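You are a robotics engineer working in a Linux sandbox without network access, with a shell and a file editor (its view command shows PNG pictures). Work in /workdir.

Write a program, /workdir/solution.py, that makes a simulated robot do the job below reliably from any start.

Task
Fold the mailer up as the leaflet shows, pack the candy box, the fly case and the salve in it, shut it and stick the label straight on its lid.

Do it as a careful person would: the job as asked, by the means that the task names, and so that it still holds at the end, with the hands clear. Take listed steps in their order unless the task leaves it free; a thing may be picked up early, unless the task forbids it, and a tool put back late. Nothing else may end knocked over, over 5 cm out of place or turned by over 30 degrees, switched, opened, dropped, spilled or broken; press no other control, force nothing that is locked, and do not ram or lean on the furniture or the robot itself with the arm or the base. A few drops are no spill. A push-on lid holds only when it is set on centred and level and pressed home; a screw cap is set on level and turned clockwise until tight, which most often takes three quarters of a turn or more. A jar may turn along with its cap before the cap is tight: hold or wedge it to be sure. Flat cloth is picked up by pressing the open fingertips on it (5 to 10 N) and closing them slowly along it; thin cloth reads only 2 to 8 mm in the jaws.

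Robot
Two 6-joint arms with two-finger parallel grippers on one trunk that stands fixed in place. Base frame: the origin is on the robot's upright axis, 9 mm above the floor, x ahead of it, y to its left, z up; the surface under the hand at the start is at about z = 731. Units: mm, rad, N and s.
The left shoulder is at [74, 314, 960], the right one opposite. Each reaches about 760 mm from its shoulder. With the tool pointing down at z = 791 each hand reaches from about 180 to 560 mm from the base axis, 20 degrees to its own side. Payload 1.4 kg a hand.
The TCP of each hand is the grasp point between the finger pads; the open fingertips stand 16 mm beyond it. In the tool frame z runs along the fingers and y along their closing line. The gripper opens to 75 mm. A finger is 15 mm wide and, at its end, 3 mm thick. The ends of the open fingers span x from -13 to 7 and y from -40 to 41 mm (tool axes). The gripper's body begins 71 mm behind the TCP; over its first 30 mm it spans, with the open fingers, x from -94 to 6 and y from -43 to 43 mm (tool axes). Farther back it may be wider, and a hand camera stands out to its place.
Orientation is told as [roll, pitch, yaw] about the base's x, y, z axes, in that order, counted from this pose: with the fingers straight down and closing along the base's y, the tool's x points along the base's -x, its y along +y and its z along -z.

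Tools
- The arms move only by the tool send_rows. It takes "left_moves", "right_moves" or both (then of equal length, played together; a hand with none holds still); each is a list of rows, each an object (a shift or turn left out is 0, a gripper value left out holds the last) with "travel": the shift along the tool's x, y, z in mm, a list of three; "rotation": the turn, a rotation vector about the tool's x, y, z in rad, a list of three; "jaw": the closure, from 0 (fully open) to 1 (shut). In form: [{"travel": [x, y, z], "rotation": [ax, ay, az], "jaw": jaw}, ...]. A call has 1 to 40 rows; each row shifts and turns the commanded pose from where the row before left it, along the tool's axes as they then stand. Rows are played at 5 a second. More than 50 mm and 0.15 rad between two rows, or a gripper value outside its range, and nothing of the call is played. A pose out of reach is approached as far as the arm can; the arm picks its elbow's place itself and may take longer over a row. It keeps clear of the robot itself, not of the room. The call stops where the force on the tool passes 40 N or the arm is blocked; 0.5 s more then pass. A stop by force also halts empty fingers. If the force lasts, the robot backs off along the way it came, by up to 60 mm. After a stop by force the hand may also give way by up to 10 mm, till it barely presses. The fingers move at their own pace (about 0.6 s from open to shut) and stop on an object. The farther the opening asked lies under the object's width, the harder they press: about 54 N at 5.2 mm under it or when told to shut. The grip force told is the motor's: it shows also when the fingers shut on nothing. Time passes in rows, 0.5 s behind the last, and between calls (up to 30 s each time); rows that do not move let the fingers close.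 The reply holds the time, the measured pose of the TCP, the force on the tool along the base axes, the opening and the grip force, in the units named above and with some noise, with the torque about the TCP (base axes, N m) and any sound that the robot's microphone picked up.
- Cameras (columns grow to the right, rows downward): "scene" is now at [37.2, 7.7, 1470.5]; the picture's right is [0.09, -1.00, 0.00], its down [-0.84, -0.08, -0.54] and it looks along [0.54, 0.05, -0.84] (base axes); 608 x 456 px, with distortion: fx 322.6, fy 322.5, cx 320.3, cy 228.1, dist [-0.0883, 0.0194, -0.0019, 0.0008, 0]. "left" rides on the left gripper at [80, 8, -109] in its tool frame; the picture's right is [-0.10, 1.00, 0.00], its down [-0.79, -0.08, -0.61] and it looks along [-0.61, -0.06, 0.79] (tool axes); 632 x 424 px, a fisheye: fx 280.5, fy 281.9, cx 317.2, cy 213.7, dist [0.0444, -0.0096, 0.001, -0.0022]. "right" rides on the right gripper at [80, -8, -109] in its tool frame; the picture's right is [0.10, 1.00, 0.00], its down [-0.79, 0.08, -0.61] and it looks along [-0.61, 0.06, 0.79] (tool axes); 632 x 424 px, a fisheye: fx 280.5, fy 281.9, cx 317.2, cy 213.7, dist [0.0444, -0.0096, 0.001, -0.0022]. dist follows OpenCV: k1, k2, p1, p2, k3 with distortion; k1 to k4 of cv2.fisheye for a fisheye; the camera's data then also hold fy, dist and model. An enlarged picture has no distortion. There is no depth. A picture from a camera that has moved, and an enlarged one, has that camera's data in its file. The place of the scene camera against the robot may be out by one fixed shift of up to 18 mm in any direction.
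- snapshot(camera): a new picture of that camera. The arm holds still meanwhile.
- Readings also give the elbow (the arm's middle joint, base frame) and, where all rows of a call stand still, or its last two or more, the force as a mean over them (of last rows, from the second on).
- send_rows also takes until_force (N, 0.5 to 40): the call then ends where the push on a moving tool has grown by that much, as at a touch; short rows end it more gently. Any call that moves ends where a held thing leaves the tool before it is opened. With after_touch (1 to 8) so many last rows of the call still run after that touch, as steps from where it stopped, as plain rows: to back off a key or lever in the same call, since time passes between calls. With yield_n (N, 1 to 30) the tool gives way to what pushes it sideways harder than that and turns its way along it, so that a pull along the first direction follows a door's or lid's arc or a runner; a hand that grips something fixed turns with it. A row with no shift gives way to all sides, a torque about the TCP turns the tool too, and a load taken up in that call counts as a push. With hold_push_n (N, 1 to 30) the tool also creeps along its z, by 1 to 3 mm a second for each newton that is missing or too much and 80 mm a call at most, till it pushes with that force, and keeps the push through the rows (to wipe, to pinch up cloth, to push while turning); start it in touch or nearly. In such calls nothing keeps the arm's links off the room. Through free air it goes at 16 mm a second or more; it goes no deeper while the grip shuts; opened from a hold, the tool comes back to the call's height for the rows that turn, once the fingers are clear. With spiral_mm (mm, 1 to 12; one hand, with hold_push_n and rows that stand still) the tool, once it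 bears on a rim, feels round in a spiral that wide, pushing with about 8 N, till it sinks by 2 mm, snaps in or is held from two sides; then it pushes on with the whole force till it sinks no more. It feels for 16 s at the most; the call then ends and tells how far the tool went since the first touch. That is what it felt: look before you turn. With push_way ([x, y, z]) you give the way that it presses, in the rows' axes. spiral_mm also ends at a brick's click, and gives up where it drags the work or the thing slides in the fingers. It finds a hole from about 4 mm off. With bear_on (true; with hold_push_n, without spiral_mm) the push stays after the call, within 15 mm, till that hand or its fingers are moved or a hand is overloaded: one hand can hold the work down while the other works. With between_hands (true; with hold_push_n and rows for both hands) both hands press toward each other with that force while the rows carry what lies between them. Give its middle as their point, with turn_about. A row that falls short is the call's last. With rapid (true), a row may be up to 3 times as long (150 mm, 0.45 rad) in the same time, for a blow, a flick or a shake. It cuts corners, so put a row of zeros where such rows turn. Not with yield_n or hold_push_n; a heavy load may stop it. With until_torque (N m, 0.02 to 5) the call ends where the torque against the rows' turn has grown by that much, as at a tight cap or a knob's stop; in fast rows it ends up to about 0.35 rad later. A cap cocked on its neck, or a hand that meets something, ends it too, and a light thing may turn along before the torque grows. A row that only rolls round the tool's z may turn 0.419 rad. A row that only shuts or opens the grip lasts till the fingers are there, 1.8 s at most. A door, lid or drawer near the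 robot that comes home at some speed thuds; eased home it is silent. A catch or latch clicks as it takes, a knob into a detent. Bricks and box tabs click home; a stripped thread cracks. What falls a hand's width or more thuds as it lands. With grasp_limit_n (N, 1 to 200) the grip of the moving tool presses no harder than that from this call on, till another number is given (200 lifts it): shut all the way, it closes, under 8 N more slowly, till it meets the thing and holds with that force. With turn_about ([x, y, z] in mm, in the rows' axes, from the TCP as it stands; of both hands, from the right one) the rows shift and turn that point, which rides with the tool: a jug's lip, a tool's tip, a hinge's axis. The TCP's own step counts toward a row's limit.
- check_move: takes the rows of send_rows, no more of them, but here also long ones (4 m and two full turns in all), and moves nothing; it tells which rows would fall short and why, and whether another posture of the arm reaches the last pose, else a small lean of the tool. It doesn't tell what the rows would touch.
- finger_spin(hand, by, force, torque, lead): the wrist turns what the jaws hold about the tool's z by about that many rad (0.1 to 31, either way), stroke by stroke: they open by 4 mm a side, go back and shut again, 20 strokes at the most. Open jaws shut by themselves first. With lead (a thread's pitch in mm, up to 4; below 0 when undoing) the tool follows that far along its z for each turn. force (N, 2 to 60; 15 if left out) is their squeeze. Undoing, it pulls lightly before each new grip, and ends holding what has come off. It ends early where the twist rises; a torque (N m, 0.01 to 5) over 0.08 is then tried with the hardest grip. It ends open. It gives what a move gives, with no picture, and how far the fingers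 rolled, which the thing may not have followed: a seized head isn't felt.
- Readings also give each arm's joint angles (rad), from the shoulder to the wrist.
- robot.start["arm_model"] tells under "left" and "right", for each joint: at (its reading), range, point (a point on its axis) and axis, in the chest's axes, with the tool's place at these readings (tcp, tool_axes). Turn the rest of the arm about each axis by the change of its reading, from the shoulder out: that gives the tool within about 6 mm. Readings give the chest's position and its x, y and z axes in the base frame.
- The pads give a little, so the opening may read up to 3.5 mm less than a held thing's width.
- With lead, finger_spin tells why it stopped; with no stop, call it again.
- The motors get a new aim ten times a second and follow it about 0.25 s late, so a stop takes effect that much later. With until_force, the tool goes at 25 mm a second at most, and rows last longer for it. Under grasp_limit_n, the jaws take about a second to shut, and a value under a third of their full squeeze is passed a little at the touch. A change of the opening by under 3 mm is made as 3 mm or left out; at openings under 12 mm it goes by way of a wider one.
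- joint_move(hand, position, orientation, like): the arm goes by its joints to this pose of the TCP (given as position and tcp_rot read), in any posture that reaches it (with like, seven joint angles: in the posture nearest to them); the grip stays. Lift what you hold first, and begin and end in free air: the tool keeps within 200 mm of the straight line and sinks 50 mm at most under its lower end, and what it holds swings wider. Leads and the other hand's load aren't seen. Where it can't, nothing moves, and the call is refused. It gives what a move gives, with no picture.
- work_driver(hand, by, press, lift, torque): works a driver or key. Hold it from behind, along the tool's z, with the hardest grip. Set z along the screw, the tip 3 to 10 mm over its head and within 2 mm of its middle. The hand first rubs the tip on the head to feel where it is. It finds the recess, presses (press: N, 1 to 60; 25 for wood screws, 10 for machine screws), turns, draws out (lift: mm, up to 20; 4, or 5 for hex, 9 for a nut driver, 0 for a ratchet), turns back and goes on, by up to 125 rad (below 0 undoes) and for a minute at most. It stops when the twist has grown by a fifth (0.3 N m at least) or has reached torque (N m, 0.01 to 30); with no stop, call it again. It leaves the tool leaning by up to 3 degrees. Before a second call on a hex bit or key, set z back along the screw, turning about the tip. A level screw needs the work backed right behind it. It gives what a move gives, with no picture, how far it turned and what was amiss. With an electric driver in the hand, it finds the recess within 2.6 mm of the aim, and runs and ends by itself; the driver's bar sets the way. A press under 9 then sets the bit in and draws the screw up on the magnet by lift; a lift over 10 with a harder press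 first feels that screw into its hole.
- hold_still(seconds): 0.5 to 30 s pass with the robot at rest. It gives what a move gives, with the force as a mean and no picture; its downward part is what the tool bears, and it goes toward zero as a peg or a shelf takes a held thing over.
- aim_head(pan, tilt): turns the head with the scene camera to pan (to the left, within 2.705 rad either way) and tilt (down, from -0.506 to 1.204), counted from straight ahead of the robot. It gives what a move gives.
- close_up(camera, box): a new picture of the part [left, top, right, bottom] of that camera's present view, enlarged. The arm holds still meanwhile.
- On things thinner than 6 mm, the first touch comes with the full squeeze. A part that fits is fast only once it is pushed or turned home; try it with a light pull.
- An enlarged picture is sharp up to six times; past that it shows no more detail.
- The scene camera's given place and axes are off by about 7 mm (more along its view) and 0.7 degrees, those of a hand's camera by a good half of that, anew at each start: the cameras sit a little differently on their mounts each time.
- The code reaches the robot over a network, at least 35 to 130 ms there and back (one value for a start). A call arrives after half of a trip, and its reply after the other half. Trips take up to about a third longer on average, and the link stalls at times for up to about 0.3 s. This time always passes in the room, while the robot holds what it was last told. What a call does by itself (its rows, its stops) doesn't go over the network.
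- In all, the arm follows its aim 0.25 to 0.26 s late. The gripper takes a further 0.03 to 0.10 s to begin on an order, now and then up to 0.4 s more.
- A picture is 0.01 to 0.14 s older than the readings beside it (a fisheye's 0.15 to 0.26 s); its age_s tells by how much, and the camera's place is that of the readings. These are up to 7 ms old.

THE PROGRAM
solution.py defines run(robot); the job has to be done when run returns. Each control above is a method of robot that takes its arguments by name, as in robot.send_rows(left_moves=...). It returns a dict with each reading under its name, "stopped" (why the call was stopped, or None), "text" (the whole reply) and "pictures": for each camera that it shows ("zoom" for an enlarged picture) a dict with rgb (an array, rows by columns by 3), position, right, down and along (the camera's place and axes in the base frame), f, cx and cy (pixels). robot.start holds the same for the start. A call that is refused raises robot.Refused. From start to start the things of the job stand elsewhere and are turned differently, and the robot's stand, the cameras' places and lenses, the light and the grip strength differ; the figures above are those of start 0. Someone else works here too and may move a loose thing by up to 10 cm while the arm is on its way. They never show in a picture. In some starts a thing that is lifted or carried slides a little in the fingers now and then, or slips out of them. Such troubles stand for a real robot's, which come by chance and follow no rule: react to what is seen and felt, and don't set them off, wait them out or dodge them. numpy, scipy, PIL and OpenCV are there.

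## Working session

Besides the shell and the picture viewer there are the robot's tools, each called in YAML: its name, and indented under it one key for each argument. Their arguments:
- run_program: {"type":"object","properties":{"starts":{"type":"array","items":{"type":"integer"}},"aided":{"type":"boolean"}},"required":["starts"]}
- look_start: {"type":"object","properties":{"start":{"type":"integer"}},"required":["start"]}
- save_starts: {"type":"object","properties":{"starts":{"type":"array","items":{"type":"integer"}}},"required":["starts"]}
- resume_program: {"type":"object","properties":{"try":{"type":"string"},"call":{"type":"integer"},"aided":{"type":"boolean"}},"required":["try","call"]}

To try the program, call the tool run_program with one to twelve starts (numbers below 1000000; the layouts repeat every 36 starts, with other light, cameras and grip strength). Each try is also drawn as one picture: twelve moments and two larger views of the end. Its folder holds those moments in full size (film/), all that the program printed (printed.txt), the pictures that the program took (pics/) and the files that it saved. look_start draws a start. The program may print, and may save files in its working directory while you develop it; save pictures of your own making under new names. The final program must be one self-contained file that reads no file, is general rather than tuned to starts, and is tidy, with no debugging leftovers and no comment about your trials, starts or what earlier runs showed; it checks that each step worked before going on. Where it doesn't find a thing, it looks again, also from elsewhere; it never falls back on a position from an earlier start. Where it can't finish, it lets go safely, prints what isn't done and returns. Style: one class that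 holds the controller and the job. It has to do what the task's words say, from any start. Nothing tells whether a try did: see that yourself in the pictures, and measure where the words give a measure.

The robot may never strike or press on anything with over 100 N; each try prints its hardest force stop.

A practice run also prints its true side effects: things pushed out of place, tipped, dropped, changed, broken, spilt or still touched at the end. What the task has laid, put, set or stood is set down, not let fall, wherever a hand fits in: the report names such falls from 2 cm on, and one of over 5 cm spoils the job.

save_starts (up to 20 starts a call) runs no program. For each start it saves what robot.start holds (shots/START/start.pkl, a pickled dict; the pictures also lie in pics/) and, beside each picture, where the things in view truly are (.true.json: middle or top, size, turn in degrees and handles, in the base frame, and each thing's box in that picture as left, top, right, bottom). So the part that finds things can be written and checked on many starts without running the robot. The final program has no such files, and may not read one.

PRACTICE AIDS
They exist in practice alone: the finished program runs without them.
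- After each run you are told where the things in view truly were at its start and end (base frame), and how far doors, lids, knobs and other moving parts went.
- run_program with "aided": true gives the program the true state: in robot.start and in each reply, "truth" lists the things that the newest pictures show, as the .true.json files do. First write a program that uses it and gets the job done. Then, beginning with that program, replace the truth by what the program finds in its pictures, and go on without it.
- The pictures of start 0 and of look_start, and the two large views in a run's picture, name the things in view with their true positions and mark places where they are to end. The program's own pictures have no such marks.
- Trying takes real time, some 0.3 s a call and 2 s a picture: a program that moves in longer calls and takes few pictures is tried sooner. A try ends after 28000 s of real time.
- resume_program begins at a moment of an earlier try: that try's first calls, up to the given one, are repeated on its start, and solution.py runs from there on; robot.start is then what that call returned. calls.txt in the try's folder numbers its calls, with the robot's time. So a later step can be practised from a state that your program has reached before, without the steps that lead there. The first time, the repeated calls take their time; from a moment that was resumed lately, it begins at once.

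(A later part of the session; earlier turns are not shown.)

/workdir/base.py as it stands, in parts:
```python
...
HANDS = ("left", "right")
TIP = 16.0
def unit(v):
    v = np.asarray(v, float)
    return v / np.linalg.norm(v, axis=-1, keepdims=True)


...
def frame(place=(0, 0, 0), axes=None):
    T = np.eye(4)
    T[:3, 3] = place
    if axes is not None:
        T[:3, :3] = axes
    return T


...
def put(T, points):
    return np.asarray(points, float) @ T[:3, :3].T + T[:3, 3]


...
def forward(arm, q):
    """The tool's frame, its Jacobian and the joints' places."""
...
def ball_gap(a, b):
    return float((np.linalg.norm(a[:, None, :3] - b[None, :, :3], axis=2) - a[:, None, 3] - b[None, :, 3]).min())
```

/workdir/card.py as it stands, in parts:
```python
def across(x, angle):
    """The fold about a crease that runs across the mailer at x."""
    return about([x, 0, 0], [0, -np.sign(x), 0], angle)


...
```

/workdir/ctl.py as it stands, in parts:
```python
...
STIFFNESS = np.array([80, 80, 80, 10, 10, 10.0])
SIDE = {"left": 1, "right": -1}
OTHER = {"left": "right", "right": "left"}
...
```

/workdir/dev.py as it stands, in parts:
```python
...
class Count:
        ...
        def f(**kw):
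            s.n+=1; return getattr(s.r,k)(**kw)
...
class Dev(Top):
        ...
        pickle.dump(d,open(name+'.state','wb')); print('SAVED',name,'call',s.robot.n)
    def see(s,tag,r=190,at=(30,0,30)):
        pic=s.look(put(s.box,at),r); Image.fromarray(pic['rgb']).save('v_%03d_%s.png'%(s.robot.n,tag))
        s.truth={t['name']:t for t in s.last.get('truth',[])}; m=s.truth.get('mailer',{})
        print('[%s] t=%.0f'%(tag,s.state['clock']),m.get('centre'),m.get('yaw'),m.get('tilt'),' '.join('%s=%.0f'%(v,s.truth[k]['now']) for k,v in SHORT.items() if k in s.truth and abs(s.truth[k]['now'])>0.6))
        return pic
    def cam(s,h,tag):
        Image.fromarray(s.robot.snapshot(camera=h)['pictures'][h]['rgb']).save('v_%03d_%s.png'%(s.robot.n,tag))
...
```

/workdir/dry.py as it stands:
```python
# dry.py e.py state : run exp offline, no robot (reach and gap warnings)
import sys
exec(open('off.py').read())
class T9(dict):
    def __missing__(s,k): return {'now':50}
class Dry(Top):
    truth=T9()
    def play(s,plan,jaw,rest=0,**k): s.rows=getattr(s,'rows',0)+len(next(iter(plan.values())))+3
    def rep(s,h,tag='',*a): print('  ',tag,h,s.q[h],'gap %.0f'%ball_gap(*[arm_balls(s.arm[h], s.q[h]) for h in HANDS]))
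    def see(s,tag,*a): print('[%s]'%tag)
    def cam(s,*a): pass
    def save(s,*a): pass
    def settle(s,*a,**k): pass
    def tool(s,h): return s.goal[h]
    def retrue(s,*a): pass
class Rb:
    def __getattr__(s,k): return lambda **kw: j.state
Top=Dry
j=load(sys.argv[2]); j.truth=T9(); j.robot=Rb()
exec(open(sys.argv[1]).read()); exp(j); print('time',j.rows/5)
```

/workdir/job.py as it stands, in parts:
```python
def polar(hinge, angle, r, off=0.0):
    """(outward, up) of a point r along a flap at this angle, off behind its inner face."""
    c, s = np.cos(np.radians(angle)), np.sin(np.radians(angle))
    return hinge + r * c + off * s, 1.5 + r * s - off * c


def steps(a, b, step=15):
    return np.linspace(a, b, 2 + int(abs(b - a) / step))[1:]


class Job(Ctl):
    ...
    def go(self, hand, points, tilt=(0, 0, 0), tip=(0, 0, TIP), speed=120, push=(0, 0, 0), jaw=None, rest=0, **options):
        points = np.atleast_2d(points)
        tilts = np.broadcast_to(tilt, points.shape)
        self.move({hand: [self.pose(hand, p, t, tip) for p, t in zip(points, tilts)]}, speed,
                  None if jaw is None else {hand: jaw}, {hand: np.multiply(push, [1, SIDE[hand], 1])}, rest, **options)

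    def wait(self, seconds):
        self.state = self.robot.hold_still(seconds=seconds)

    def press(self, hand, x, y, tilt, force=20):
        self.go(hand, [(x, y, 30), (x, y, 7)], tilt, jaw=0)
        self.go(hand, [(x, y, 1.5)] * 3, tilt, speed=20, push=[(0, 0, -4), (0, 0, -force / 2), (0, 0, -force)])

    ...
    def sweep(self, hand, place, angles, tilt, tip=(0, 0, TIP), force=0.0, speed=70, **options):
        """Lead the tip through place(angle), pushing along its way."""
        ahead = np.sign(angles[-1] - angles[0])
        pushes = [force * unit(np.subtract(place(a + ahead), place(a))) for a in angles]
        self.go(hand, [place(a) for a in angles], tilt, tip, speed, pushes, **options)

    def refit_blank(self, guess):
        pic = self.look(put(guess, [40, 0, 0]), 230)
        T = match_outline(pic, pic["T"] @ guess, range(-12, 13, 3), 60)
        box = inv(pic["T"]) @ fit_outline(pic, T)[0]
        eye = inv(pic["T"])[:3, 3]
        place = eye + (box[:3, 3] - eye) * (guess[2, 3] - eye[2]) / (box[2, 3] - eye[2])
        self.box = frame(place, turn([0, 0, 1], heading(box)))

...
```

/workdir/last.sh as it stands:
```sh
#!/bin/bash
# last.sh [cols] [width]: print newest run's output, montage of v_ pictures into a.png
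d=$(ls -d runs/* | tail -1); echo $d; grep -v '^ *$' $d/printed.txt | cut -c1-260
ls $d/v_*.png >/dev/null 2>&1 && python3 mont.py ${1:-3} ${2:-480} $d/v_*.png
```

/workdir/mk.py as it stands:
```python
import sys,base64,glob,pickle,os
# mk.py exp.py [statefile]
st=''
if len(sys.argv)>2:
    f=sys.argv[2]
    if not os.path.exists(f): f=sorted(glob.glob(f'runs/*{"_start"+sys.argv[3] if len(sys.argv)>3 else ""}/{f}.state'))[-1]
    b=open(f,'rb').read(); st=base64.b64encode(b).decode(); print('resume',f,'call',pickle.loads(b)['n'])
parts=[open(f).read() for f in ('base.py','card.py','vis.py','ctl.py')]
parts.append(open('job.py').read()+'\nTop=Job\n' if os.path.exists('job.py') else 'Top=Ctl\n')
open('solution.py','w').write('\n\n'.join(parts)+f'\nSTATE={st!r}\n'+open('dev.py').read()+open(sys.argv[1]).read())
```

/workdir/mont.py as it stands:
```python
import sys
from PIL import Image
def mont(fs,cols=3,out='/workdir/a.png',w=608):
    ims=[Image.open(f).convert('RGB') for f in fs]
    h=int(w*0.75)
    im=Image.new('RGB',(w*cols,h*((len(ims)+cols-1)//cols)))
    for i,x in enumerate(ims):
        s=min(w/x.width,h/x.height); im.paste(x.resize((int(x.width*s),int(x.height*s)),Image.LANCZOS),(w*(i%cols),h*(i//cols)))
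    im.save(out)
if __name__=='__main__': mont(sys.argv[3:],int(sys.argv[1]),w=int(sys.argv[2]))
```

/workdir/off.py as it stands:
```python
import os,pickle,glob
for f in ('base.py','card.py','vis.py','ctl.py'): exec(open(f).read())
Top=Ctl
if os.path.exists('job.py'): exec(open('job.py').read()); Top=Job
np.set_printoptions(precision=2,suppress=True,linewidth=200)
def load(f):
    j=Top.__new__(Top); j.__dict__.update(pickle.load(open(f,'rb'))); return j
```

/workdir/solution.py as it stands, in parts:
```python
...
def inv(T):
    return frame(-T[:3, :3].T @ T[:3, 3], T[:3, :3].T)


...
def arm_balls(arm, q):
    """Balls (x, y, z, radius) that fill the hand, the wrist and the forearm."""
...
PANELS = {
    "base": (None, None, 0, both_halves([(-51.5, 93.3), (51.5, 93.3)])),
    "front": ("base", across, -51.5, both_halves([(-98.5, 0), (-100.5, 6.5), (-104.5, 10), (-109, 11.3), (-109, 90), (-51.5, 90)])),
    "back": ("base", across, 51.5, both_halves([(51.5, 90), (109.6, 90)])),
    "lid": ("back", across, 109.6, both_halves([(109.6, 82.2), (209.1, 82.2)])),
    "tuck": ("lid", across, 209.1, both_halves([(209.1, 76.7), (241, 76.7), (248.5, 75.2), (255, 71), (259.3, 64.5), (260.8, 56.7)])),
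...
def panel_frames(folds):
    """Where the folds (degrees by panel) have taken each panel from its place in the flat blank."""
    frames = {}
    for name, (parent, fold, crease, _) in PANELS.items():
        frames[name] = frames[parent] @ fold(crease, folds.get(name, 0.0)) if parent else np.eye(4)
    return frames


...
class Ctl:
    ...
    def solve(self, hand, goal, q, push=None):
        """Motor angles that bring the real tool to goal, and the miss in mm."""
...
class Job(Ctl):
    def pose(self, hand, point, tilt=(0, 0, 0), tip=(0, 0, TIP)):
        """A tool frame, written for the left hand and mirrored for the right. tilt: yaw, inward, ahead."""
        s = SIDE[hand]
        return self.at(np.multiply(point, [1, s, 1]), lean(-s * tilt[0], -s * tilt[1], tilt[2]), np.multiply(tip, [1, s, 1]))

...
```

```bash
cd /workdir && cat > e.py <<'E'
def exp(j):
    L,R='left','right'
    j.go(R,(0,0,30),(60,40,5))
    j.press(R,-72,0,(80,40,5))
    g=np.array([-15,161,33.])
    j.go(L,[g+(10,5,55),g],[(0,0,0),(0,0,-8)],jaw=60)
    j.go(L,g,(0,0,-8),jaw=0,rest=3); j.rep(L,'pinch'); j.see('pinch')
    an=steps(0,55,8)
    j.sweep(L,lambda a: put(across(-51.5,-a),g),an,[(0,0,a-8) for a in an],force=4,speed=60,rest=15); j.rep(L,'F'); j.rep(R); j.see('F')
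    j.go(L,put(across(-51.5,-25),g),(0,0,17),speed=60)
    j.go(R,[(-72,0,4),(-60,0,60)],(80,40,5),speed=60)
    j.go(L,[g+(0,0,10),g],[(0,0,0),(0,0,-8)],speed=60); j.see('down')
    j.go(L,g,(0,0,-8),jaw=50)
    g=np.array([-20,161,33.])
    j.go(L,g,(0,0,50))
    j.press(R,72,0,(90,40,10))
    j.go(L,g,(0,0,50),jaw=0,rest=3); j.see('pinch')
    an=steps(0,48,8)
    j.sweep(L,lambda a: put(across(51.5,-a),g),an,[(0,0,50-a) for a in an],force=4,speed=60,rest=15); j.rep(L,'B'); j.rep(R); j.see('B')
    j.go(L,put(across(51.5,-22),g),(0,0,28),speed=60)
    j.go(R,[(72,0,4),(40,0,70)],(90,40,10),speed=60)
    j.go(L,[g+(0,0,10),g],[(0,0,43),(0,0,50)],speed=60); j.see('down')
    j.go(L,g,(0,0,50),jaw=60)
    j.go(L,g+(-20,10,70),(0,0,20)); j.see('rel')
    j.save('a')
E
python3 dry.py e.py runs/026_start29/b.state; python3 mk.py e.py b
```

```text
   pinch left [0.31 0.86 1.45 0.96 1.49 0.42] gap 117
[pinch]
   F left [ 0.62  0.22  2.68 -0.48  2.    0.56] gap 98
    right [ 0.65  0.62  2.18 -0.21  1.07 -0.65] gap 98
[F]
[down]
[pinch]
   B left [0.29 0.77 1.38 0.94 1.56 0.41] gap 112
    right [ 0.5   0.9   1.63  0.07  1.05 -0.94] gap 112
[B]
[down]
[rel]
time 31.8
resume runs/026_start29/b.state call 70
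```

resume_program:
  try: "026_start29"
  call: 70
  aided: true

```text
start 29: the program ran to its end; ended at 147 s after 27 calls; force stops 0; side effects: none; picture: runs/027_start29/film.png
truly, at the start (base frame, mm): mailer middle [408.0, -18.0, 734.0], turned -73.0 degrees; candy box middle [336.0, 391.0, 741.0], turned 1.0 degrees; mailer inside top [412.0, -16.0, 735.0], turned -73.0 degrees; fly case middle [482.0, 298.0, 741.0], turned -116.0 degrees; salve middle [434.0, 437.0, 741.0], turned -89.0 degrees; label middle [574.0, -238.0, 807.0], turned -118.0 degrees; mailer left inner wall middle [354.0, 161.0, 734.0], turned to -0.0 degrees (shut 90.0, open 0.0); mailer left wall top middle [363.0, 131.0, 734.0], turned to -0.0 degrees (shut 90.0, open 0.0); mailer left outer wall middle [372.0, 100.0, 734.0], turned to -0.0 degrees (shut 90.0, open 0.0); mailer left front ear middle [300.0, 67.0, 734.0], turned to -0.0 degrees (shut 90.0, open 0.0); mailer left back ear middle [451.0, 113.0, 734.0], turned to 0.0 degrees (shut 90.0, open 0.0); mailer left lid wing middle [531.0, 128.0, 734.0], turned to 0.0 degrees (shut 90.0, open 0.0); mailer right front ear middle [365.0, -148.0, 734.0], turned to -0.0 degrees (shut 90.0, open 0.0); mailer right inner wall middle [462.0, -196.0, 734.0], turned to -0.0 degrees (shut 90.0, open 0.0); mailer right wall top middle [453.0, -166.0, 734.0], turned to -0.0 degrees (shut 90.0, open 0.0); mailer front wall middle [331.0, -41.0, 734.0], turned to 0.0 degrees (shut 90.0, open 0.0)
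truly, at the end (base frame, mm): mailer middle [426.0, 1.0, 734.0], turned -88.0 degrees; candy box middle [336.0, 391.0, 741.0], turned 1.0 degrees; mailer inside top [430.0, 2.0, 735.0], turned -88.0 degrees; fly case middle [482.0, 298.0, 741.0], turned -116.0 degrees; salve middle [434.0, 437.0, 741.0], turned -89.0 degrees; label middle [574.0, -238.0, 807.0], turned -118.0 degrees; mailer back wall middle [505.0, 4.0, 744.0], turned to 20.4 degrees (shut 90.0, open 0.0); mailer left inner wall middle [420.0, 167.0, 762.0], turned to 69.3 degrees (shut 90.0, open 0.0); mailer lid middle [578.0, 7.0, 771.0], turned to 0.1 degrees (shut 90.0, open 0.0); mailer left front ear middle [345.0, 111.0, 745.0], turned to 0.1 degrees (shut 90.0, open 0.0); mailer left wall top middle [420.0, 156.0, 735.0], turned to 5.0 degrees (shut 90.0, open 0.0); mailer right back ear middle [507.0, -108.0, 743.0], turned to 0.0 degrees (shut 90.0, open 0.0); mailer left outer wall middle [421.0, 124.0, 734.0], turned to 0.8 degrees (shut 90.0, open 0.0); mailer front wall middle [348.0, -1.0, 746.0], turned to 25.2 degrees (shut 90.0, open 0.0); mailer right outer wall middle [430.0, -121.0, 734.0], turned to 0.8 degrees (shut 90.0, open 0.0); mailer left back ear middle [499.0, 117.0, 743.0], turned to 0.1 degrees (shut 90.0, open 0.0)
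truly, parts that move: mailer left inner wall turns from 90 (shut) to 0 (open) degrees: -0 at the start, -0 to 124.2 on the way, 69.3 at the end; mailer left wall top turns from 90 (shut) to 0 (open) degrees: -0 at the start, -0 to 16.7 on the way, 5 at the end; mailer left outer wall turns from 90 (shut) to 0 (open) degrees: -0 at the start, -0.1 to 14.1 on the way, 0.8 at the end; mailer left front ear turns from 90 (shut) to 0 (open) degrees: -0 at the start, -0 to 0.1 on the way, 0.1 at the end; mailer left back ear turns from 90 (shut) to 0 (open) degrees: 0 at the start, 0 to 0.1 on the way, 0.1 at the end; mailer left lid wing turns from 90 (shut) to 0 (open) degrees: 0 at the start, 0 to 0 on the way, 0 at the end; mailer right front ear turns from 90 (shut) to 0 (open) degrees: -0 at the start, -0 to 0.9 on the way, 0.9 at the end; mailer right inner wall turns from 90 (shut) to 0 (open) degrees: -0 at the start, -0 to -0 on the way, 0 at the end
```

```bash
cd /workdir && ./last.sh 4 420
```

```text
runs/027_start29
   pinch left tip [-15.  157.4  33.9] goal [-15. 161.  33.] F [-1.3 -0.7  1.6] w 2.2 dq [  0. -10.   1.  -5.  -3.   5.]
[pinch] t=110 [425.0, -1.0, 734.0] -88.0 0 Lt=7 Li=82
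   F left tip [-57.9 158.   53.7] goal [-57.6 161.   48.8] F [ 0.5  1.4 10.3] w 2.2 dq [  3. -35. -28. -40.  37.   7.]
    right tip [-71.5   1.4   8.6] goal [-72.    0.    1.5] F [-0.8 -2.6 26.5] w 0.0 dq [  -5. -119.  -63. -183. -118.    2.]
[F] t=116 [402.0, -1.0, 776.0] -87.0 56 F=55 Li=90 Rfe=1 Ro=2
[down] t=122 [425.0, 2.0, 734.0] -88.0 0 F=25 Lt=5 Li=84 Rfe=1 Ro=1
[pinch] t=132 [426.0, 2.0, 734.0] -88.0 0 Lt=7 Li=82 Ro=1
   B left tip [ 32.8 158.9  82.7] goal [ 28.2 161.   75.2] F [-6.9  0.7  1.2] w 2.2 dq [ 11. -15.  17.  71. -12.  14.]
    right tip [73.4  5.1 13.3] goal [72.   0.   1.5] F [-1.7  0.  24.1] w 0.0 dq [   3. -152.  -75. -215. -109.  -15.]
[B] t=137 [442.0, 3.0, 771.0] -88.0 46 B=46 Lo=14 Lt=6 Li=69 Ro=6
[down] t=143 [426.0, 1.0, 734.0] -88.0 0 F=25 B=20 Lo=1 Lt=6 Li=83 Ro=1
[rel] t=146 [426.0, 1.0, 734.0] -88.0 0 F=25 B=20 Lo=1 Lt=5 Li=69 Ro=1
SAVED a call 97
```

View /workdir/a.png

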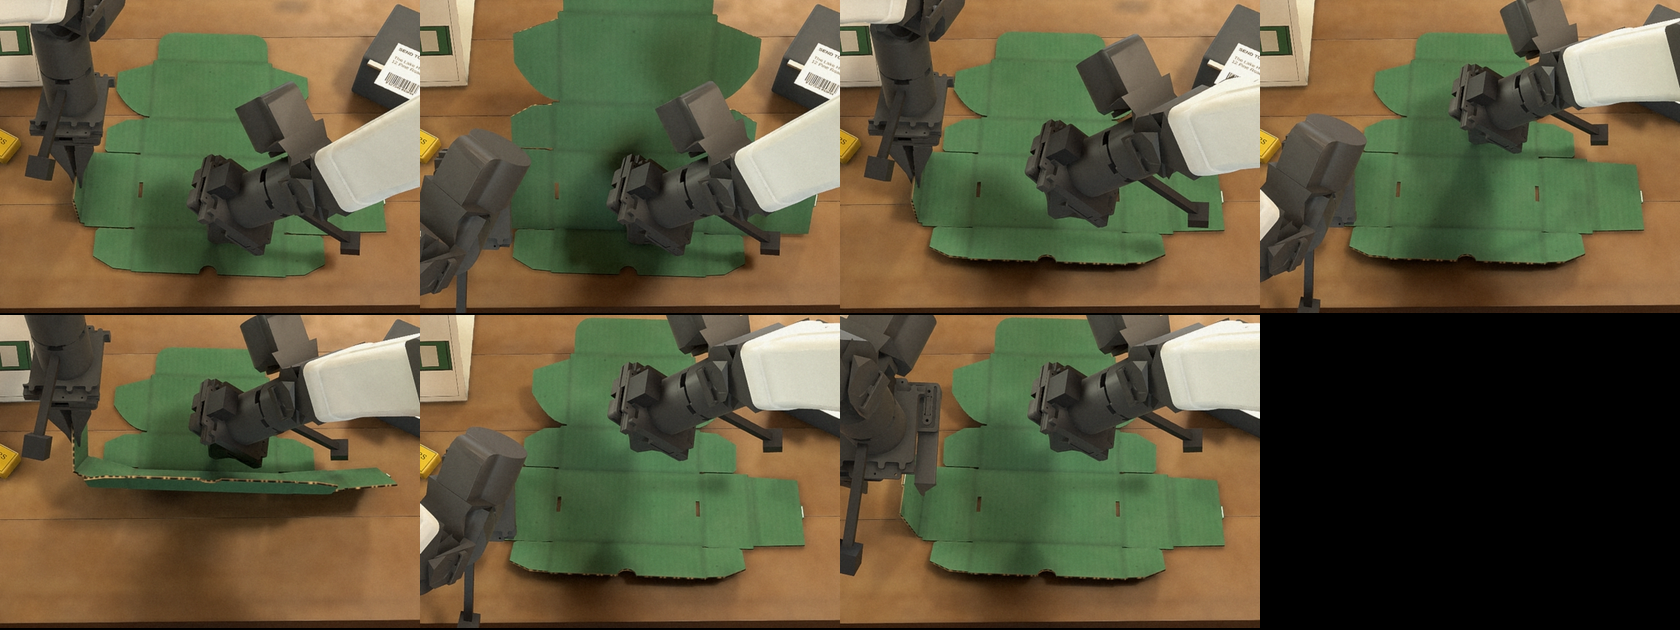

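```bash
cd /workdir
cat >> off.py <<'E'
def card_gap(balls,folds,skip=()):
    out={}
    for n,T in panel_frames(folds).items():
        if n in skip: continue
        P=put(inv(T),balls[:,:3]); poly=np.array(PANELS[n][3],np.float32)
        d=np.array([max(0,-cv2.pointPolygonTest(poly,(float(p[0]),float(p[1])),True)) for p in P])
        g=np.hypot(d,P[:,2])-balls[:,3]-1.5; out[n]=(round(g.min()),int(g.argmin()))
    n=min(out,key=out.get); return out[n][0],n,out[n][1]
Q0={'left':np.array([0.3,0.8,1.4,0.9,1.5,0.3]),'right':np.array([0.3,0.8,1.4,0.9,1.5,0.3])}
def balls_at(j,h,p,tilt):
    q,m=j.solve(h,j.pose(h,p,tilt),Q0[h]); b=arm_balls(j.arm[h],q); b[:,:3]=put(inv(j.box),b[:,:3]); return b,m
E
cat > t.py <<'E'
exec(open('off.py').read())
j=load('runs/027_start29/a.state')
res=[]
for F in (25,88):
 res=[]
 for x in (-35,-15,5):
  for yaw in (0,45,90):
   for inw in (45,55):
    for ah in (0,15,30,45):
        b,m=balls_at(j,'left',(x,80,1.5),(yaw,inw,ah))
        b=b[np.linalg.norm(b[:,:3]-(x,80,0),axis=1)>25]
        g=min(card_gap(b,{'front':F,'back':B,'lid':8,'left inner':75},('base',)) for B in (100,110,120,130,140))
        res.append((g,x,yaw,inw,ah,round(m)))
 print(F,sorted(res)[::-1][:5])
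E
python3 t.py
```

```text
25 [((-2, 'left wing', 18), -35, 0, 45, 45, 0), ((-5, 'left inner', 32), -35, 0, 45, 30, 0), ((-6, 'left wing', 18), -35, 90, 55, 30, 0), ((-6, 'left wing', 17), -35, 45, 45, 45, 0), ((-8, 'tuck', 20), -35, 90, 45, 45, 0)]
88 [((-1, 'left outer', 18), -35, 90, 55, 45, 38), ((-6, 'left wing', 17), -35, 45, 45, 45, 0), ((-6, 'left front ear', 11), -35, 0, 45, 45, 0), ((-8, 'left wing', 17), -15, 45, 55, 45, 0), ((-8, 'front', 15), -35, 90, 45, 45, 0)]
```

```bash
cd /workdir && cat >> dry.py <<'E'
E
python3 - <<'E'
s=open('dry.py').read()
s=s.replace("    def see(s,tag,*a): print('[%s]'%tag)","""    def see(s,tag,*a,**f):
        if f: s.folds={**getattr(s,'folds',{}),**{LONG[k]:v for k,v in f.items()}}
        o=[]
        for h in HANDS:
            b=arm_balls(s.arm[h],s.q[h]); b=b[np.linalg.norm(b[:,:3]-put(s.goal[h],(0,0,16)),axis=1)>45]; b[:,:3]=put(inv(s.box),b[:,:3])
            o.append((card_gap(b,getattr(s,'folds',{})),'z%.0f'%(b[:,2]-b[:,3]).min()))
        print('[%s]'%tag,*o)""")
s=s.replace("def rep(s,h,tag='',*a): print","def rep(s,h,tag='',*a): 0 and print")
s=s.replace("class T9","LONG={'F':'front','B':'back','lid':'lid','tuck':'tuck',**{a+k:b+' '+v for a,b in (('L','left'),('R','right')) for k,v in dict(fe='front ear',be='back ear',w='wing',o='outer',t='top',i='inner').items()}}\nclass T9")
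open('dry.py','w').write(s)
s=open('dev.py').read().replace("def see(s,tag,r=190,at=(30,0,30)):","def see(s,tag,r=190,at=(30,0,30),**f):")
open('dev.py','w').write(s)
E
cat > e.py <<'E'
def exp(j):
    L,R='left','right'
    j.go(R,(-115,60,90),(90,30,15))
    j.go(L,(10,70,100),(45,35,10),jaw=0)
    j.press(L,25,40,(45,35,10)); j.see('hold',F=25,B=20,Li=74)
    tilt=(90,30,15)
    def P(o,z): return (-o,40,z)
    path=[(-118,40,30),(-114,40,9)]+[P(o-4,max(z-16,9)) for o,z in (polar(51.5,a,57.5,5) for a in (25,40,55,65))]
    an=steps(70,150)
    path+=[P(*polar(51.5,a,43,5)) for a in an]
    push=[(0,0,0)]*2+[(2,0,1),(4,0,3),(5,0,3),(6,0,2)]+[(8*np.sin(np.radians(a)),0,8*np.cos(np.radians(a))) for a in an]
    j.go(R,path[:6],tilt,speed=60,push=push[:6]); j.rep(R); j.see('F65',F=65)
    j.go(R,path[6:],tilt,speed=60,push=push[6:],rest=25); j.rep(R); j.see('F150',F=150)
    j.go(R,[P(*polar(51.5,a,45,5)) for a in steps(150,60)]+[(-95,50,100)],tilt); j.see('rel',F=88)
    j.save('a')
    def lid(a): return put(across(51.5,a),(228,60,-16))
    def tl(a): return (0,45,np.interp(a,[20,60,140],[32,28,0]))
    j.go(R,[(60,140,150),lid(20)+(0,45,60),lid(16)+(0,45,0),lid(16)],tl(20)); j.see('under')
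    an=steps(16,84)
    j.sweep(R,lid,an,[tl(a) for a in an],force=2.5,rest=15); j.rep(R); j.see('B1',B=80)
    an=steps(84,40)
    j.sweep(R,lid,an,[tl(a) for a in an]); j.see('rel',B=45)
    g=np.array([-15,165,33.])
    j.go(L,[(25,40,10),(0,70,90)],(45,35,10))
    j.go(L,[g+(-15,15,60),g],(0,15,20),jaw=50)
    j.go(L,g,(0,15,20),jaw=0,rest=3,push=(0,0,-5))
    an=steps(40,146)
    j.sweep(R,lid,an,[tl(a) for a in an],force=2.5,rest=25); j.rep(R); j.see('B2',B=138,lid=8)
    an=steps(146,70)
    j.sweep(R,lid,an,[tl(a) for a in an],speed=120); j.see('rel',B=82)
    j.go(R,lid(70)+(0,90,0),tl(70))
    j.save('b')
E
python3 dry.py e.py runs/027_start29/a.state; python3 mk.py e.py a
```

```text
[hold] ((2, 'left inner', 10), 'z27') ((102, 'front', 11), 'z125')
[F65] ((2, 'left inner', 10), 'z27') ((20, 'front', 11), 'z72')
[F150] ((2, 'left inner', 10), 'z27') ((39, 'front', 11), 'z61')
[rel] ((2, 'left inner', 10), 'z27') ((91, 'front', 11), 'z135')
[under] ((2, 'left inner', 10), 'z27') ((5, 'lid', 11), 'z55')
[B1] ((-19, 'tuck', 42), 'z27') ((14, 'tuck', 11), 'z198')
[rel] ((2, 'left inner', 10), 'z27') ((6, 'tuck', 11), 'z124')
[B2] ((15, 'left inner', 14), 'z69') ((32, 'tuck', 11), 'z129')
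[rel] ((15, 'left inner', 14), 'z69') ((45, 'tuck', 11), 'z185')
time 43.0
resume runs/027_start29/a.state call 97
```

```bash
cd /workdir && cat > dry.py <<'E'
# dry.py e.py state : run exp offline, no robot (reach and gap warnings; see(tag,F=..) gives the folds expected there)
import sys,itertools
exec(open('off.py').read())
LONG={'F':'front','B':'back','lid':'lid','tuck':'tuck',**{a+k:b+' '+v for a,b in (('L','left'),('R','right')) for k,v in dict(fe='front ear',be='back ear',w='wing',o='outer',t='top',i='inner').items()}}
class T9(dict):
    def __missing__(s,k): return {'now':50}
from scipy.spatial import cKDTree
def cloud(folds):
    o=[]
    for n,T in panel_frames(folds).items():
        if n=='base': continue
        poly=np.array(PANELS[n][3],np.float32)
        if n not in CL:
            g=[(x,y,0) for x in np.arange(-110,262,6.) for y in np.arange(-216,216,6.) if cv2.pointPolygonTest(poly,(x,y),False)>0]
            for a,b in zip(poly,np.roll(poly,1,0)): g+=[(*p,0) for p in np.linspace(a,b,2+int(np.linalg.norm(a-b)/4))]
            CL[n]=np.array(g)
        o.append(put(T,CL[n]))
    return np.vstack(o)
CL={}
class Dry(Top):
    truth=T9(); folds={}; log=[]; rows=0
    def play(s,plan,jaw,rest=0,**k): s.rows+=len(next(iter(plan.values())))+3+rest
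    def rep(s,*a): pass
    def local(s,h,q,goal):
        b=arm_balls(s.arm[h],q); b=b[np.linalg.norm(b[:,:3]-put(goal,(0,0,16)),axis=1)>30]; b[:,:3]=put(inv(s.box),b[:,:3]); return b
    def see(s,tag,*a,**f):
        s.folds={**s.folds,**{LONG[k]:v for k,v in f.items()}}
        B={h:s.local(h,s.q[h],s.goal[h]) for h in HANDS}; s.log.append((s.folds,B))
        print('[%s]'%tag,*[(*card_gap(b,s.folds),'z%.0f'%(b[:,2]-b[:,3]).min(),'x%.0f'%(b[:30,0]-b[:30,3]).min()) for b in B.values()],'gap %.0f'%ball_gap(*B.values()))
    def best(s,h,n,xs,ys,yaws=range(-60,121,30),ins=(0,15,30,45),ahs=(0,12,24,36,48)):
        log=s.log[-n:]; fs=[{k:a.get(k,0)*(1-t)+b[k]*t for k in b} for (a,_),(b,_) in zip(log,log[1:]) for t in np.linspace(0,1,6)]
        tree=cKDTree(np.vstack([cloud(f) for f in fs])); other=np.vstack([B[OTHER[h]] for _,B in log]); res=[]
        for x,y,*tilt in itertools.product(xs,ys,yaws,ins,ahs):
            g=s.pose(h,(x,y,1.5),tilt); q,m=s.solve(h,g,Q0[h])
            if m>1: continue
            b=s.local(h,q,g); c=(round((tree.query(b[:,:3])[0]-b[:,3]).min()),round(ball_gap(b,other)),round((b[:,2]-b[:,3]).min()))
            res.append((min(c[0],c[1]-12,c[2]+5),c,(x,y),tilt))
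        for r in sorted(res)[::-1][:5]: print('   best',h,r)
    def cam(s,*a): pass
    def save(s,*a): pass
    def settle(s,*a,**k): pass
    def tool(s,h): return s.goal[h]
    def retrue(s,*a): pass
class Rb:
    def __getattr__(s,k): return lambda **kw: j.state
Top=Dry
j=load(sys.argv[2]); j.truth=T9(); j.robot=Rb()
exec(open(sys.argv[1]).read()); exp(j); print('time',j.rows/5)
E
sed -i 's/^    def cam(s,h,tag):/    def best(s,*a,**k): pass\n&/' dev.py
sed -i "s/j.see('rel',B=45)/j.see('rel',B=45); j.best(L,7,(15,30),(20,50,80))/" e.py; time python3 dry.py e.py runs/027_start29/a.state | grep best
```

```text
   best left (12, (12, 73, 13), (30, 80), [90, 45, 12])
   best left (12, (12, 43, 25), (30, 80), [90, 30, 12])
   best left (7, (7, 79, 15), (15, 80), [90, 45, 0])
   best left (7, (7, 31, 24), (30, 80), [0, 0, 36])
   best left (6, (6, 90, 20), (30, 80), [0, 30, 36])
real	0m5.484s
user	0m5.607s
sys	0m0.061s
```

```bash
cd /workdir && sed -i "s/; j.best(L,7,(15,30),(20,50,80))//; s/(10,70,100),(45,35,10)/(10,80,100),(90,38,12)/; s/j.press(L,25,40,(45,35,10))/j.press(L,25,78,(90,38,12))/; s/\[(25,40,10),(0,70,90)\],(45,35,10)/[(25,78,10),(0,80,90)],(90,38,12)/; s/(-o,40,z)/(-o,24,z)/; s/(-118,40,30),(-114,40,9)/(-118,24,30),(-114,24,9)/" e.py; python3 dry.py e.py runs/027_start29/a.state;  python3 mk.py e.py a
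```

```text
[hold] (14, 'left outer', 11, 'z15', 'x-51') (89, 'front', 11, 'z113', 'x-195') gap 128
[F65] (14, 'left outer', 11, 'z15', 'x-51') (8, 'front', 11, 'z60', 'x-154') gap 67
[F150] (2, 'front', 15, 'z15', 'x-51') (26, 'front', 11, 'z49', 'x-96') gap 44
[rel] (13, 'left front ear', 21, 'z15', 'x-51') (80, 'front', 11, 'z123', 'x-175') gap 110
[under] (13, 'left front ear', 21, 'z15', 'x-51') (-4, 'tuck', 11, 'z47', 'x62') gap 162
[B1] (13, 'left front ear', 21, 'z15', 'x-51') (2, 'tuck', 11, 'z189', 'x-61') gap 160
[rel] (13, 'left front ear', 21, 'z15', 'x-51') (-2, 'tuck', 11, 'z116', 'x36') gap 159
[B2] (2, 'left inner', 15, 'z56', 'x-162') (20, 'tuck', 11, 'z122', 'x-193') gap 215
[rel] (2, 'left inner', 15, 'z56', 'x-162') (45, 'tuck', 12, 'z176', 'x-27') gap 242
time 58.6
resume runs/027_start29/a.state call 97
```

resume_program:
  try: "027_start29"
  call: 97
  aided: true

```text
start 29: the program ran to its end; ended at 209 s after 26 calls; force stops 0; side effects: gift mailer left inner is still touched; picture: runs/028_start29/film.png
truly, at the start (base frame, mm): mailer middle [408.0, -18.0, 734.0], turned -73.0 degrees; candy box middle [336.0, 391.0, 741.0], turned 1.0 degrees; mailer inside top [412.0, -16.0, 735.0], turned -73.0 degrees; fly case middle [482.0, 298.0, 741.0], turned -116.0 degrees; salve middle [434.0, 437.0, 741.0], turned -89.0 degrees; label middle [574.0, -238.0, 807.0], turned -118.0 degrees; mailer left inner wall middle [354.0, 161.0, 734.0], turned to -0.0 degrees (shut 90.0, open 0.0); mailer left wall top middle [363.0, 131.0, 734.0], turned to -0.0 degrees (shut 90.0, open 0.0); mailer left outer wall middle [372.0, 100.0, 734.0], turned to -0.0 degrees (shut 90.0, open 0.0); mailer left front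 ear middle [300.0, 67.0, 734.0], turned to -0.0 degrees (shut 90.0, open 0.0); mailer left back ear middle [451.0, 113.0, 734.0], turned to 0.0 degrees (shut 90.0, open 0.0); mailer left lid wing middle [531.0, 128.0, 734.0], turned to 0.0 degrees (shut 90.0, open 0.0); mailer right front ear middle [365.0, -148.0, 734.0], turned to -0.0 degrees (shut 90.0, open 0.0); mailer right inner wall middle [462.0, -196.0, 734.0], turned to -0.0 degrees (shut 90.0, open 0.0); mailer right wall top middle [453.0, -166.0, 734.0], turned to -0.0 degrees (shut 90.0, open 0.0); mailer front wall middle [331.0, -41.0, 734.0], turned to 0.0 degrees (shut 90.0, open 0.0)
truly, at the end (base frame, mm): mailer middle [401.0, 4.0, 740.0], turned -90.0 degrees; candy box middle [336.0, 391.0, 741.0], turned 1.0 degrees; mailer inside top [405.0, 4.0, 741.0], turned -90.0 degrees; fly case middle [482.0, 298.0, 741.0], turned -116.0 degrees; salve middle [434.0, 437.0, 741.0], turned -89.0 degrees; label middle [574.0, -238.0, 807.0], turned -118.0 degrees; mailer left inner wall middle [403.0, 169.0, 767.0], turned to 75.8 degrees (shut 90.0, open 0.0); mailer left wall top middle [400.0, 159.0, 740.0], turned to 0.7 degrees (shut 90.0, open 0.0); mailer left outer wall middle [400.0, 127.0, 740.0], turned to -0.7 degrees (shut 90.0, open 0.0); mailer left front ear middle [330.0, 116.0, 766.0], turned to 1.2 degrees (shut 90.0, open 0.0); mailer left back ear middle [478.0, 117.0, 741.0], turned to 1.2 degrees (shut 90.0, open 0.0); mailer right lid wing middle [557.0, -96.0, 765.0], turned to 25.8 degrees (shut 90.0, open 0.0); mailer left lid wing middle [558.0, 108.0, 757.0], turned to 0.1 degrees (shut 90.0, open 0.0); label feeder middle [615.0, -260.0, 770.0], turned -118.0 degrees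; mailer right back ear middle [480.0, -108.0, 739.0], turned to -0.1 degrees (shut 90.0, open 0.0); mailer front wall middle [329.0, 4.0, 766.0], turned to 36.5 degrees (shut 90.0, open 0.0)
truly, parts that move: mailer left inner wall turns from 90 (shut) to 0 (open) degrees: -0 at the start, -0 to 89.6 on the way, 75.8 at the end; mailer left wall top turns from 90 (shut) to 0 (open) degrees: -0 at the start, -0 to 6.9 on the way, 0.7 at the end; mailer left outer wall turns from 90 (shut) to 0 (open) degrees: -0 at the start, -0.7 to 14.1 on the way, -0.7 at the end; mailer left front ear turns from 90 (shut) to 0 (open) degrees: -0 at the start, -0 to 1.2 on the way, 1.2 at the end; mailer left back ear turns from 90 (shut) to 0 (open) degrees: 0 at the start, 0 to 1.2 on the way, 1.2 at the end; mailer left lid wing turns from 90 (shut) to 0 (open) degrees: 0 at the start, 0 to 0.1 on the way, 0.1 at the end; mailer right front ear turns from 90 (shut) to 0 (open) degrees: -0 at the start, -0 to 0.9 on the way, 0.7 at the end; mailer right inner wall turns from 90 (shut) to 0 (open) degrees: -0 at the start, -0 to -0 on the way, -0 at the end
```

```bash
cd /workdir && ./last.sh 5 380
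```

```text
runs/028_start29
[hold] t=155 [426.0, 1.0, 734.0] -88.0 0 F=25 B=20 Lo=1 Lt=5 Li=69 Rfe=1
    right tip [-57.8 -32.6  44.1] goal [-76.3 -24.   35.5] F [-2.5 -2.5 -1.5] w 0.0 dq [  7.  17.  34. 102. -23.  22.]
[F65] t=159 [434.0, -1.0, 735.0] -84.0 1 F=76 B=20 Lo=1 Lt=5 Li=69 Rfe=1
    right tip [-13.2 -44.1  11.1] goal [-16.8 -24.   27.3] F [-2.3 -1.8  1.1] w 0.0 dq [  5. -11.  14. -14.  10.  11.]
[F150] t=166 [457.0, -4.0, 734.0] -71.0 0 F=38 B=19 Lo=1 Lt=5 Li=69 Rfe=1
[rel] t=169 [457.0, -4.0, 734.0] -71.0 0 F=38 B=19 Lo=1 Lt=5 Li=69 Rfe=1
SAVED a call 108
[under] t=176 [460.0, -4.0, 734.0] -69.0 0 F=38 B=19 Lo=1 Lt=5 Li=69 Rw=-1
    right tip [ 70.8 -57.8 168.3] goal [ 85.9 -60.  173.9] F [ 1.8  0.1 -1.6] w 0.0 dq [-9. 17. -4. -6.  3.  0.]
[B1] t=182 [460.0, -3.0, 734.0] -69.0 0 F=37 B=17 Lfe=1 Lbe=1 Lo=1 Lt=5 Li=69
[rel] t=186 [461.0, -3.0, 734.0] -69.0 0 F=37 B=17 Lfe=1 Lbe=1 Lo=1 Lt=5 Li=69 Rw=26
    right tip [-97.9 -63.5 103. ] goal [-85.9 -60.  112. ] F [0.3 0.3 1.7] w 0.0 dq [ -7.  -8. -10.   8.   7.   1.]
[B2] t=204 [401.0, 4.0, 740.0] -90.0 7 F=36 Lfe=1 Lbe=1 Lo=-1 Li=76 Rfe=1
[rel] t=208 [401.0, 4.0, 740.0] -90.0 7 F=36 Lfe=1 Lbe=1 Lo=-1 Lt=1 Li=76 Rw=26
SAVED b call 123
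```

View /workdir/a.png

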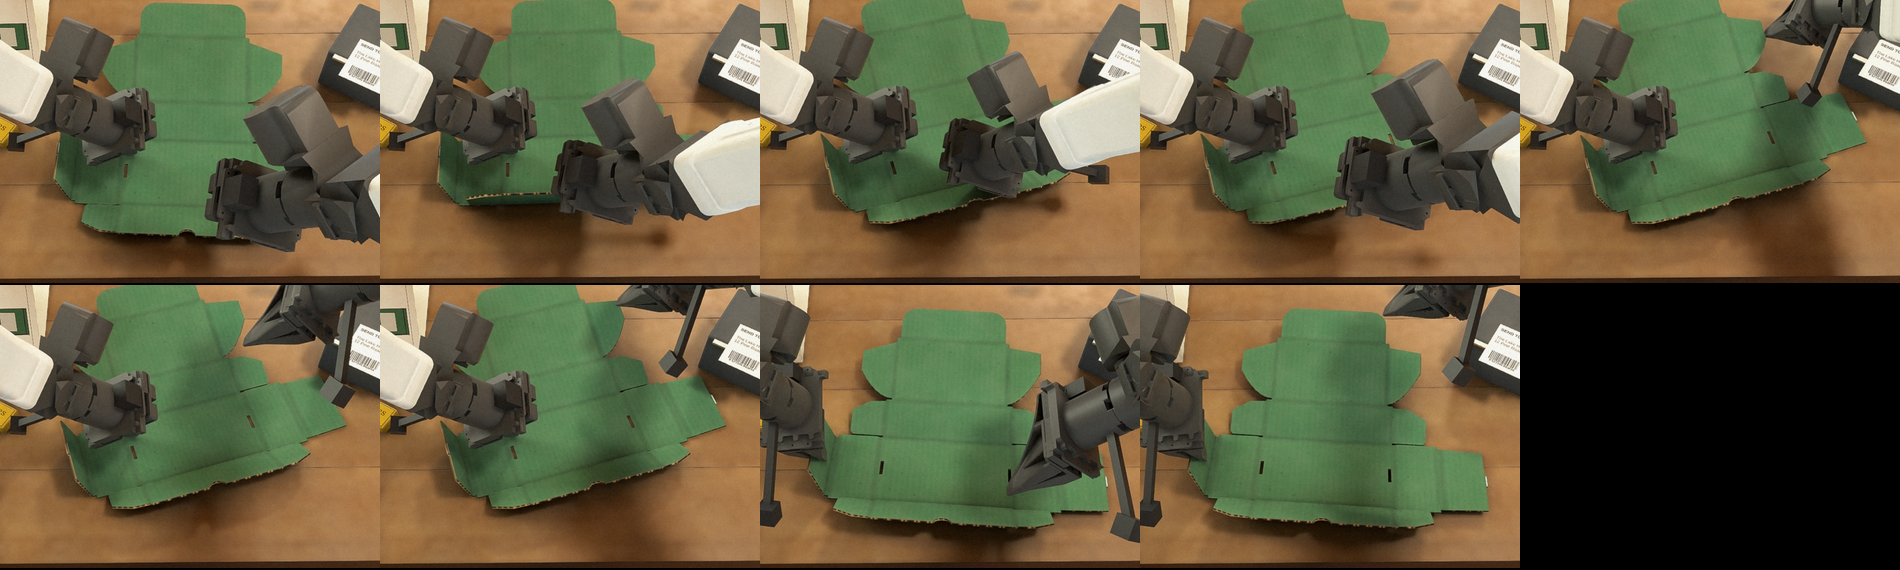

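```bash
cd /workdir
python3 - <<'E'
import re
s=open('job.py').read()
s=s.replace('''    def refit_blank''','''    def give(self, hand, way):
        """How many mm a newton pushes the tool back along this way of the mailer's frame."""
        lever = forward(self.arm[hand], self.q[hand])[1][:3].T @ self.box[:3, :3] @ way
        return float(np.sum(lever**2 / STIFFNESS)) / 1000

    def tip(self, hand, tip=(0, 0, TIP)):
        mirror = [1, SIDE[hand], 1]
        return put(inv(self.box) @ self.tool(hand), np.multiply(tip, mirror)) * mirror

    def bend(self, hand, place, angles, tilt, tip=(0, 0, TIP), force=3.0, most=9.0, way=None):
        """Lead the tip through place(angle) step by step, pushing as hard as it takes to keep up."""
        tilts = np.broadcast_to(tilt, (len(angles), 3))
        for angle, tilt in [*zip(angles, tilts), (angles[-1], tilts[-1])]:
            along = unit(np.subtract(place(angle + 1), place(angle)) if way is None else way(angle))
            self.go(hand, place(angle), tilt, tip, 70, force * along)
            lag = (place(angle) - self.tip(hand, tip)) @ along
            print('    bend %.0f f=%.1f lag %.1f' % (angle, force, lag), self.tip(hand, tip) - place(angle))
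            force = np.clip(force + 0.8 * lag / self.give(hand, along), 0, most)
        return lag

    def refit_blank''')
open('job.py','w').write(s)
E
cat > e.py <<'E'
def exp(j):
    L,R='left','right'
    j.go(R,(-115,80,90),(90,30,15))
    H=(75,45,10)
    j.go(L,(10,20,100),H,jaw=0)
    j.press(L,25,0,H); j.see('hold',F=25,B=20,Li=74)
    tilt=(90,25,15); Y=62
    def wall(a):
        o,z=polar(51.5,a,57.5,8); o2,z2=polar(51.5,a,44,5); t=np.clip((a-55)/25,0,1)
        return (1-t)*np.array([-o,Y,max(z-12,9)])+t*np.array([-o2,Y,z2])
    def way(a): return (np.sin(np.radians(max(a,55))),0,np.cos(np.radians(max(a,55))))
    j.go(R,[(-120,Y,30),(-118,Y,9)],tilt)
    j.bend(R,wall,steps(20,80),tilt,way=way); j.see('F80',F=80)
    j.bend(R,wall,steps(80,150),tilt,way=way,force=5); j.wait(5); j.see('F150',F=150)
    j.go(R,[wall(a) for a in steps(150,60)]+[(-95,Y,100)],tilt); j.see('rel',F=88)
    j.best(L,4,(15,30),(0,15))
    j.save('a')
    j.retrue()
    j.go(L,(25,0,20),H); H=(90,38,12)
    j.press(L,0,50,H)
    def lid(a): return put(across(51.5,a),(228,55,-22))
    def tl(a): return (0,45,np.interp(a,[20,60,140],[32,28,0]))
    j.go(R,[(60,140,150),lid(20)+(0,45,60),lid(17)+(0,45,0),lid(17)],tl(20)); j.see('under')
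    an=steps(17,84)
    j.bend(R,lid,an,[tl(a) for a in an],force=1.5,most=4); j.wait(3); j.see('B1',B=80)
    an=steps(84,40)
    j.sweep(R,lid,an,[tl(a) for a in an]); j.see('rel',B=45)
    j.best(L,3,(-15,0,15,30),(0,25,50))
    g=np.array([-15,165,33.])
    j.go(L,[(0,50,10),(0,70,100)],H)
    j.retrue()
    j.go(L,[g+(-15,15,60),g],(0,15,20),jaw=50)
    j.go(L,g,(0,15,20),jaw=0,rest=3)
    an=steps(40,142)
    j.bend(R,lid,an,[tl(a) for a in an],force=1.5,most=4); j.wait(5); j.see('B2',B=138,lid=8)
    an=steps(142,70)
    j.sweep(R,lid,an,[tl(a) for a in an],speed=120); j.see('rel',B=82)
    j.go(R,lid(70)+(0,90,0),tl(70))
    j.save('b')
E
python3 dry.py e.py runs/027_start29/a.state;  python3 mk.py e.py runs/027_start29/a.state
```

```text
[hold] (-11, 'left inner', 10, 'z9', 'x-48') (89, 'front', 11, 'z113', 'x-195') gap 117
    bend 32 f=3.0 lag -0.0 [0. 0. 0.]
    bend 44 f=3.0 lag -0.0 [-0.  0.  0.]
    bend 56 f=3.0 lag -0.0 [ 0. -0.  0.]
    bend 68 f=3.0 lag 0.0 [-0.  0.  0.]
    bend 80 f=3.0 lag -0.0 [0. 0. 0.]
    bend 80 f=3.0 lag -0.0 [0. 0. 0.]
[F80] (-11, 'left inner', 10, 'z9', 'x-48') (12, 'front', 11, 'z69', 'x-143') gap 51
    bend 94 f=5.0 lag 0.0 [-0.  0.  0.]
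    bend 108 f=5.0 lag -0.0 [0. 0. 0.]
    bend 122 f=5.0 lag -0.0 [ 0.  0. -0.]
    bend 136 f=5.0 lag 0.0 [-0.  0.  0.]
    bend 150 f=5.0 lag 0.0 [-0.  0.  0.]
    bend 150 f=5.0 lag 0.0 [-0.  0.  0.]
[F150] (-11, 'left inner', 10, 'z9', 'x-48') (28, 'front', 11, 'z51', 'x-95') gap 20
[rel] (-11, 'left inner', 10, 'z9', 'x-48') (80, 'front', 11, 'z124', 'x-175') gap 90
   best left (21, (21, 60, 23), (30, 15), [30, 30, 0])
   best left (21, (21, 51, 23), (30, 0), [30, 30, 0])
   best left (21, (21, 43, 23), (30, 15), [30, 15, 0])
   best left (21, (21, 39, 24), (30, 15), [0, 15, 12])
   best left (21, (21, 34, 22), (30, 0), [30, 15, 0])
[under] (-2, 'left front ear', 21, 'z15', 'x-75') (-6, 'tuck', 11, 'z45', 'x63') gap 142
    bend 30 f=1.5 lag 0.0 [-0. -0. -0.]
    bend 44 f=1.5 lag -0.0 [0. 0. 0.]
    bend 57 f=1.5 lag -0.0 [-0.  0.  0.]
    bend 71 f=1.5 lag -0.0 [-0. -0. -0.]
    bend 84 f=1.5 lag 0.0 [ 0. -0.  0.]
    bend 84 f=1.5 lag 0.0 [ 0. -0.  0.]
[B1] (-2, 'left front ear', 21, 'z15', 'x-75') (-6, 'tuck', 11, 'z189', 'x-55') gap 142
[rel] (-2, 'left front ear', 21, 'z15', 'x-75') (0, 'tuck', 12, 'z111', 'x39') gap 133
   best left (21, (21, 61, 27), (0, 50), [0, 0, 24])
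   best left (21, (21, 44, 27), (0, 25), [0, 0, 24])
   best left (20, (21, 32, 27), (0, 0), [0, 0, 24])
   best left (20, (20, 69, 27), (-15, 50), [60, 15, 12])
   best left (20, (20, 50, 27), (-15, 25), [60, 15, 12])
    bend 55 f=1.5 lag 0.0 [ 0. -0. -0.]
    bend 69 f=1.5 lag 0.0 [0. 0. 0.]
    bend 84 f=1.5 lag 0.0 [0. 0. 0.]
    bend 98 f=1.5 lag -0.0 [-0.  0. -0.]
    bend 113 f=1.5 lag 0.0 [ 0. -0.  0.]
    bend 127 f=1.5 lag 0.0 [ 0. -0.  0.]
    bend 142 f=1.5 lag -0.0 [ 0. -0. -0.]
    bend 142 f=1.5 lag -0.0 [ 0. -0. -0.]
[B2] (3, 'left inner', 15, 'z57', 'x-162') (38, 'tuck', 11, 'z136', 'x-181') gap 209
[rel] (3, 'left inner', 15, 'z57', 'x-162') (44, 'tuck', 23, 'z173', 'x-21') gap 238
time 63.0
resume runs/027_start29/a.state call 97
```

```bash
cd /workdir && sed -i "s/H=(75,45,10)/H=(25,25,8)/; s/j.press(L,25,0,H)/j.press(L,28,0,H)/; s/H=(90,38,12)/H=(5,8,26)/; s/j.press(L,0,50,H)/j.press(L,0,20,H)/; s/(0,50,10),(0,70,100)/(0,20,10),(-10,50,100)/" e.py; sed -i "s/^    def rep(s,\*a): pass/&\n    def bend(s,hand,place,angles,tilt,tip=(0,0,16),**k): s.sweep(hand,place,angles,tilt,tip); s.rows+=3*len(angles); return 0/" dry.py; python3 dry.py e.py runs/027_start29/a.state | grep -v best;  python3 mk.py e.py runs/027_start29/a.state
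```

```text
[hold] (16, 'base', 11, 'z18', 'x-93') (89, 'front', 11, 'z113', 'x-195') gap 124
[F80] (16, 'front', 10, 'z18', 'x-93') (13, 'front', 11, 'z68', 'x-144') gap 73
[F150] (13, 'front', 11, 'z18', 'x-93') (29, 'front', 11, 'z52', 'x-96') gap 37
[rel] (16, 'base', 11, 'z18', 'x-93') (80, 'front', 11, 'z124', 'x-175') gap 89
[under] (9, 'front', 23, 'z19', 'x-162') (-6, 'tuck', 11, 'z45', 'x63') gap 92
[B1] (9, 'front', 23, 'z19', 'x-162') (-5, 'tuck', 11, 'z189', 'x-54') gap 68
[rel] (9, 'front', 23, 'z19', 'x-162') (0, 'tuck', 12, 'z111', 'x39') gap 75
[B2] (3, 'left inner', 15, 'z57', 'x-162') (39, 'tuck', 11, 'z137', 'x-180') gap 210
[rel] (3, 'left inner', 15, 'z57', 'x-162') (44, 'tuck', 23, 'z173', 'x-21') gap 238
time 60.4
resume runs/027_start29/a.state call 97
```

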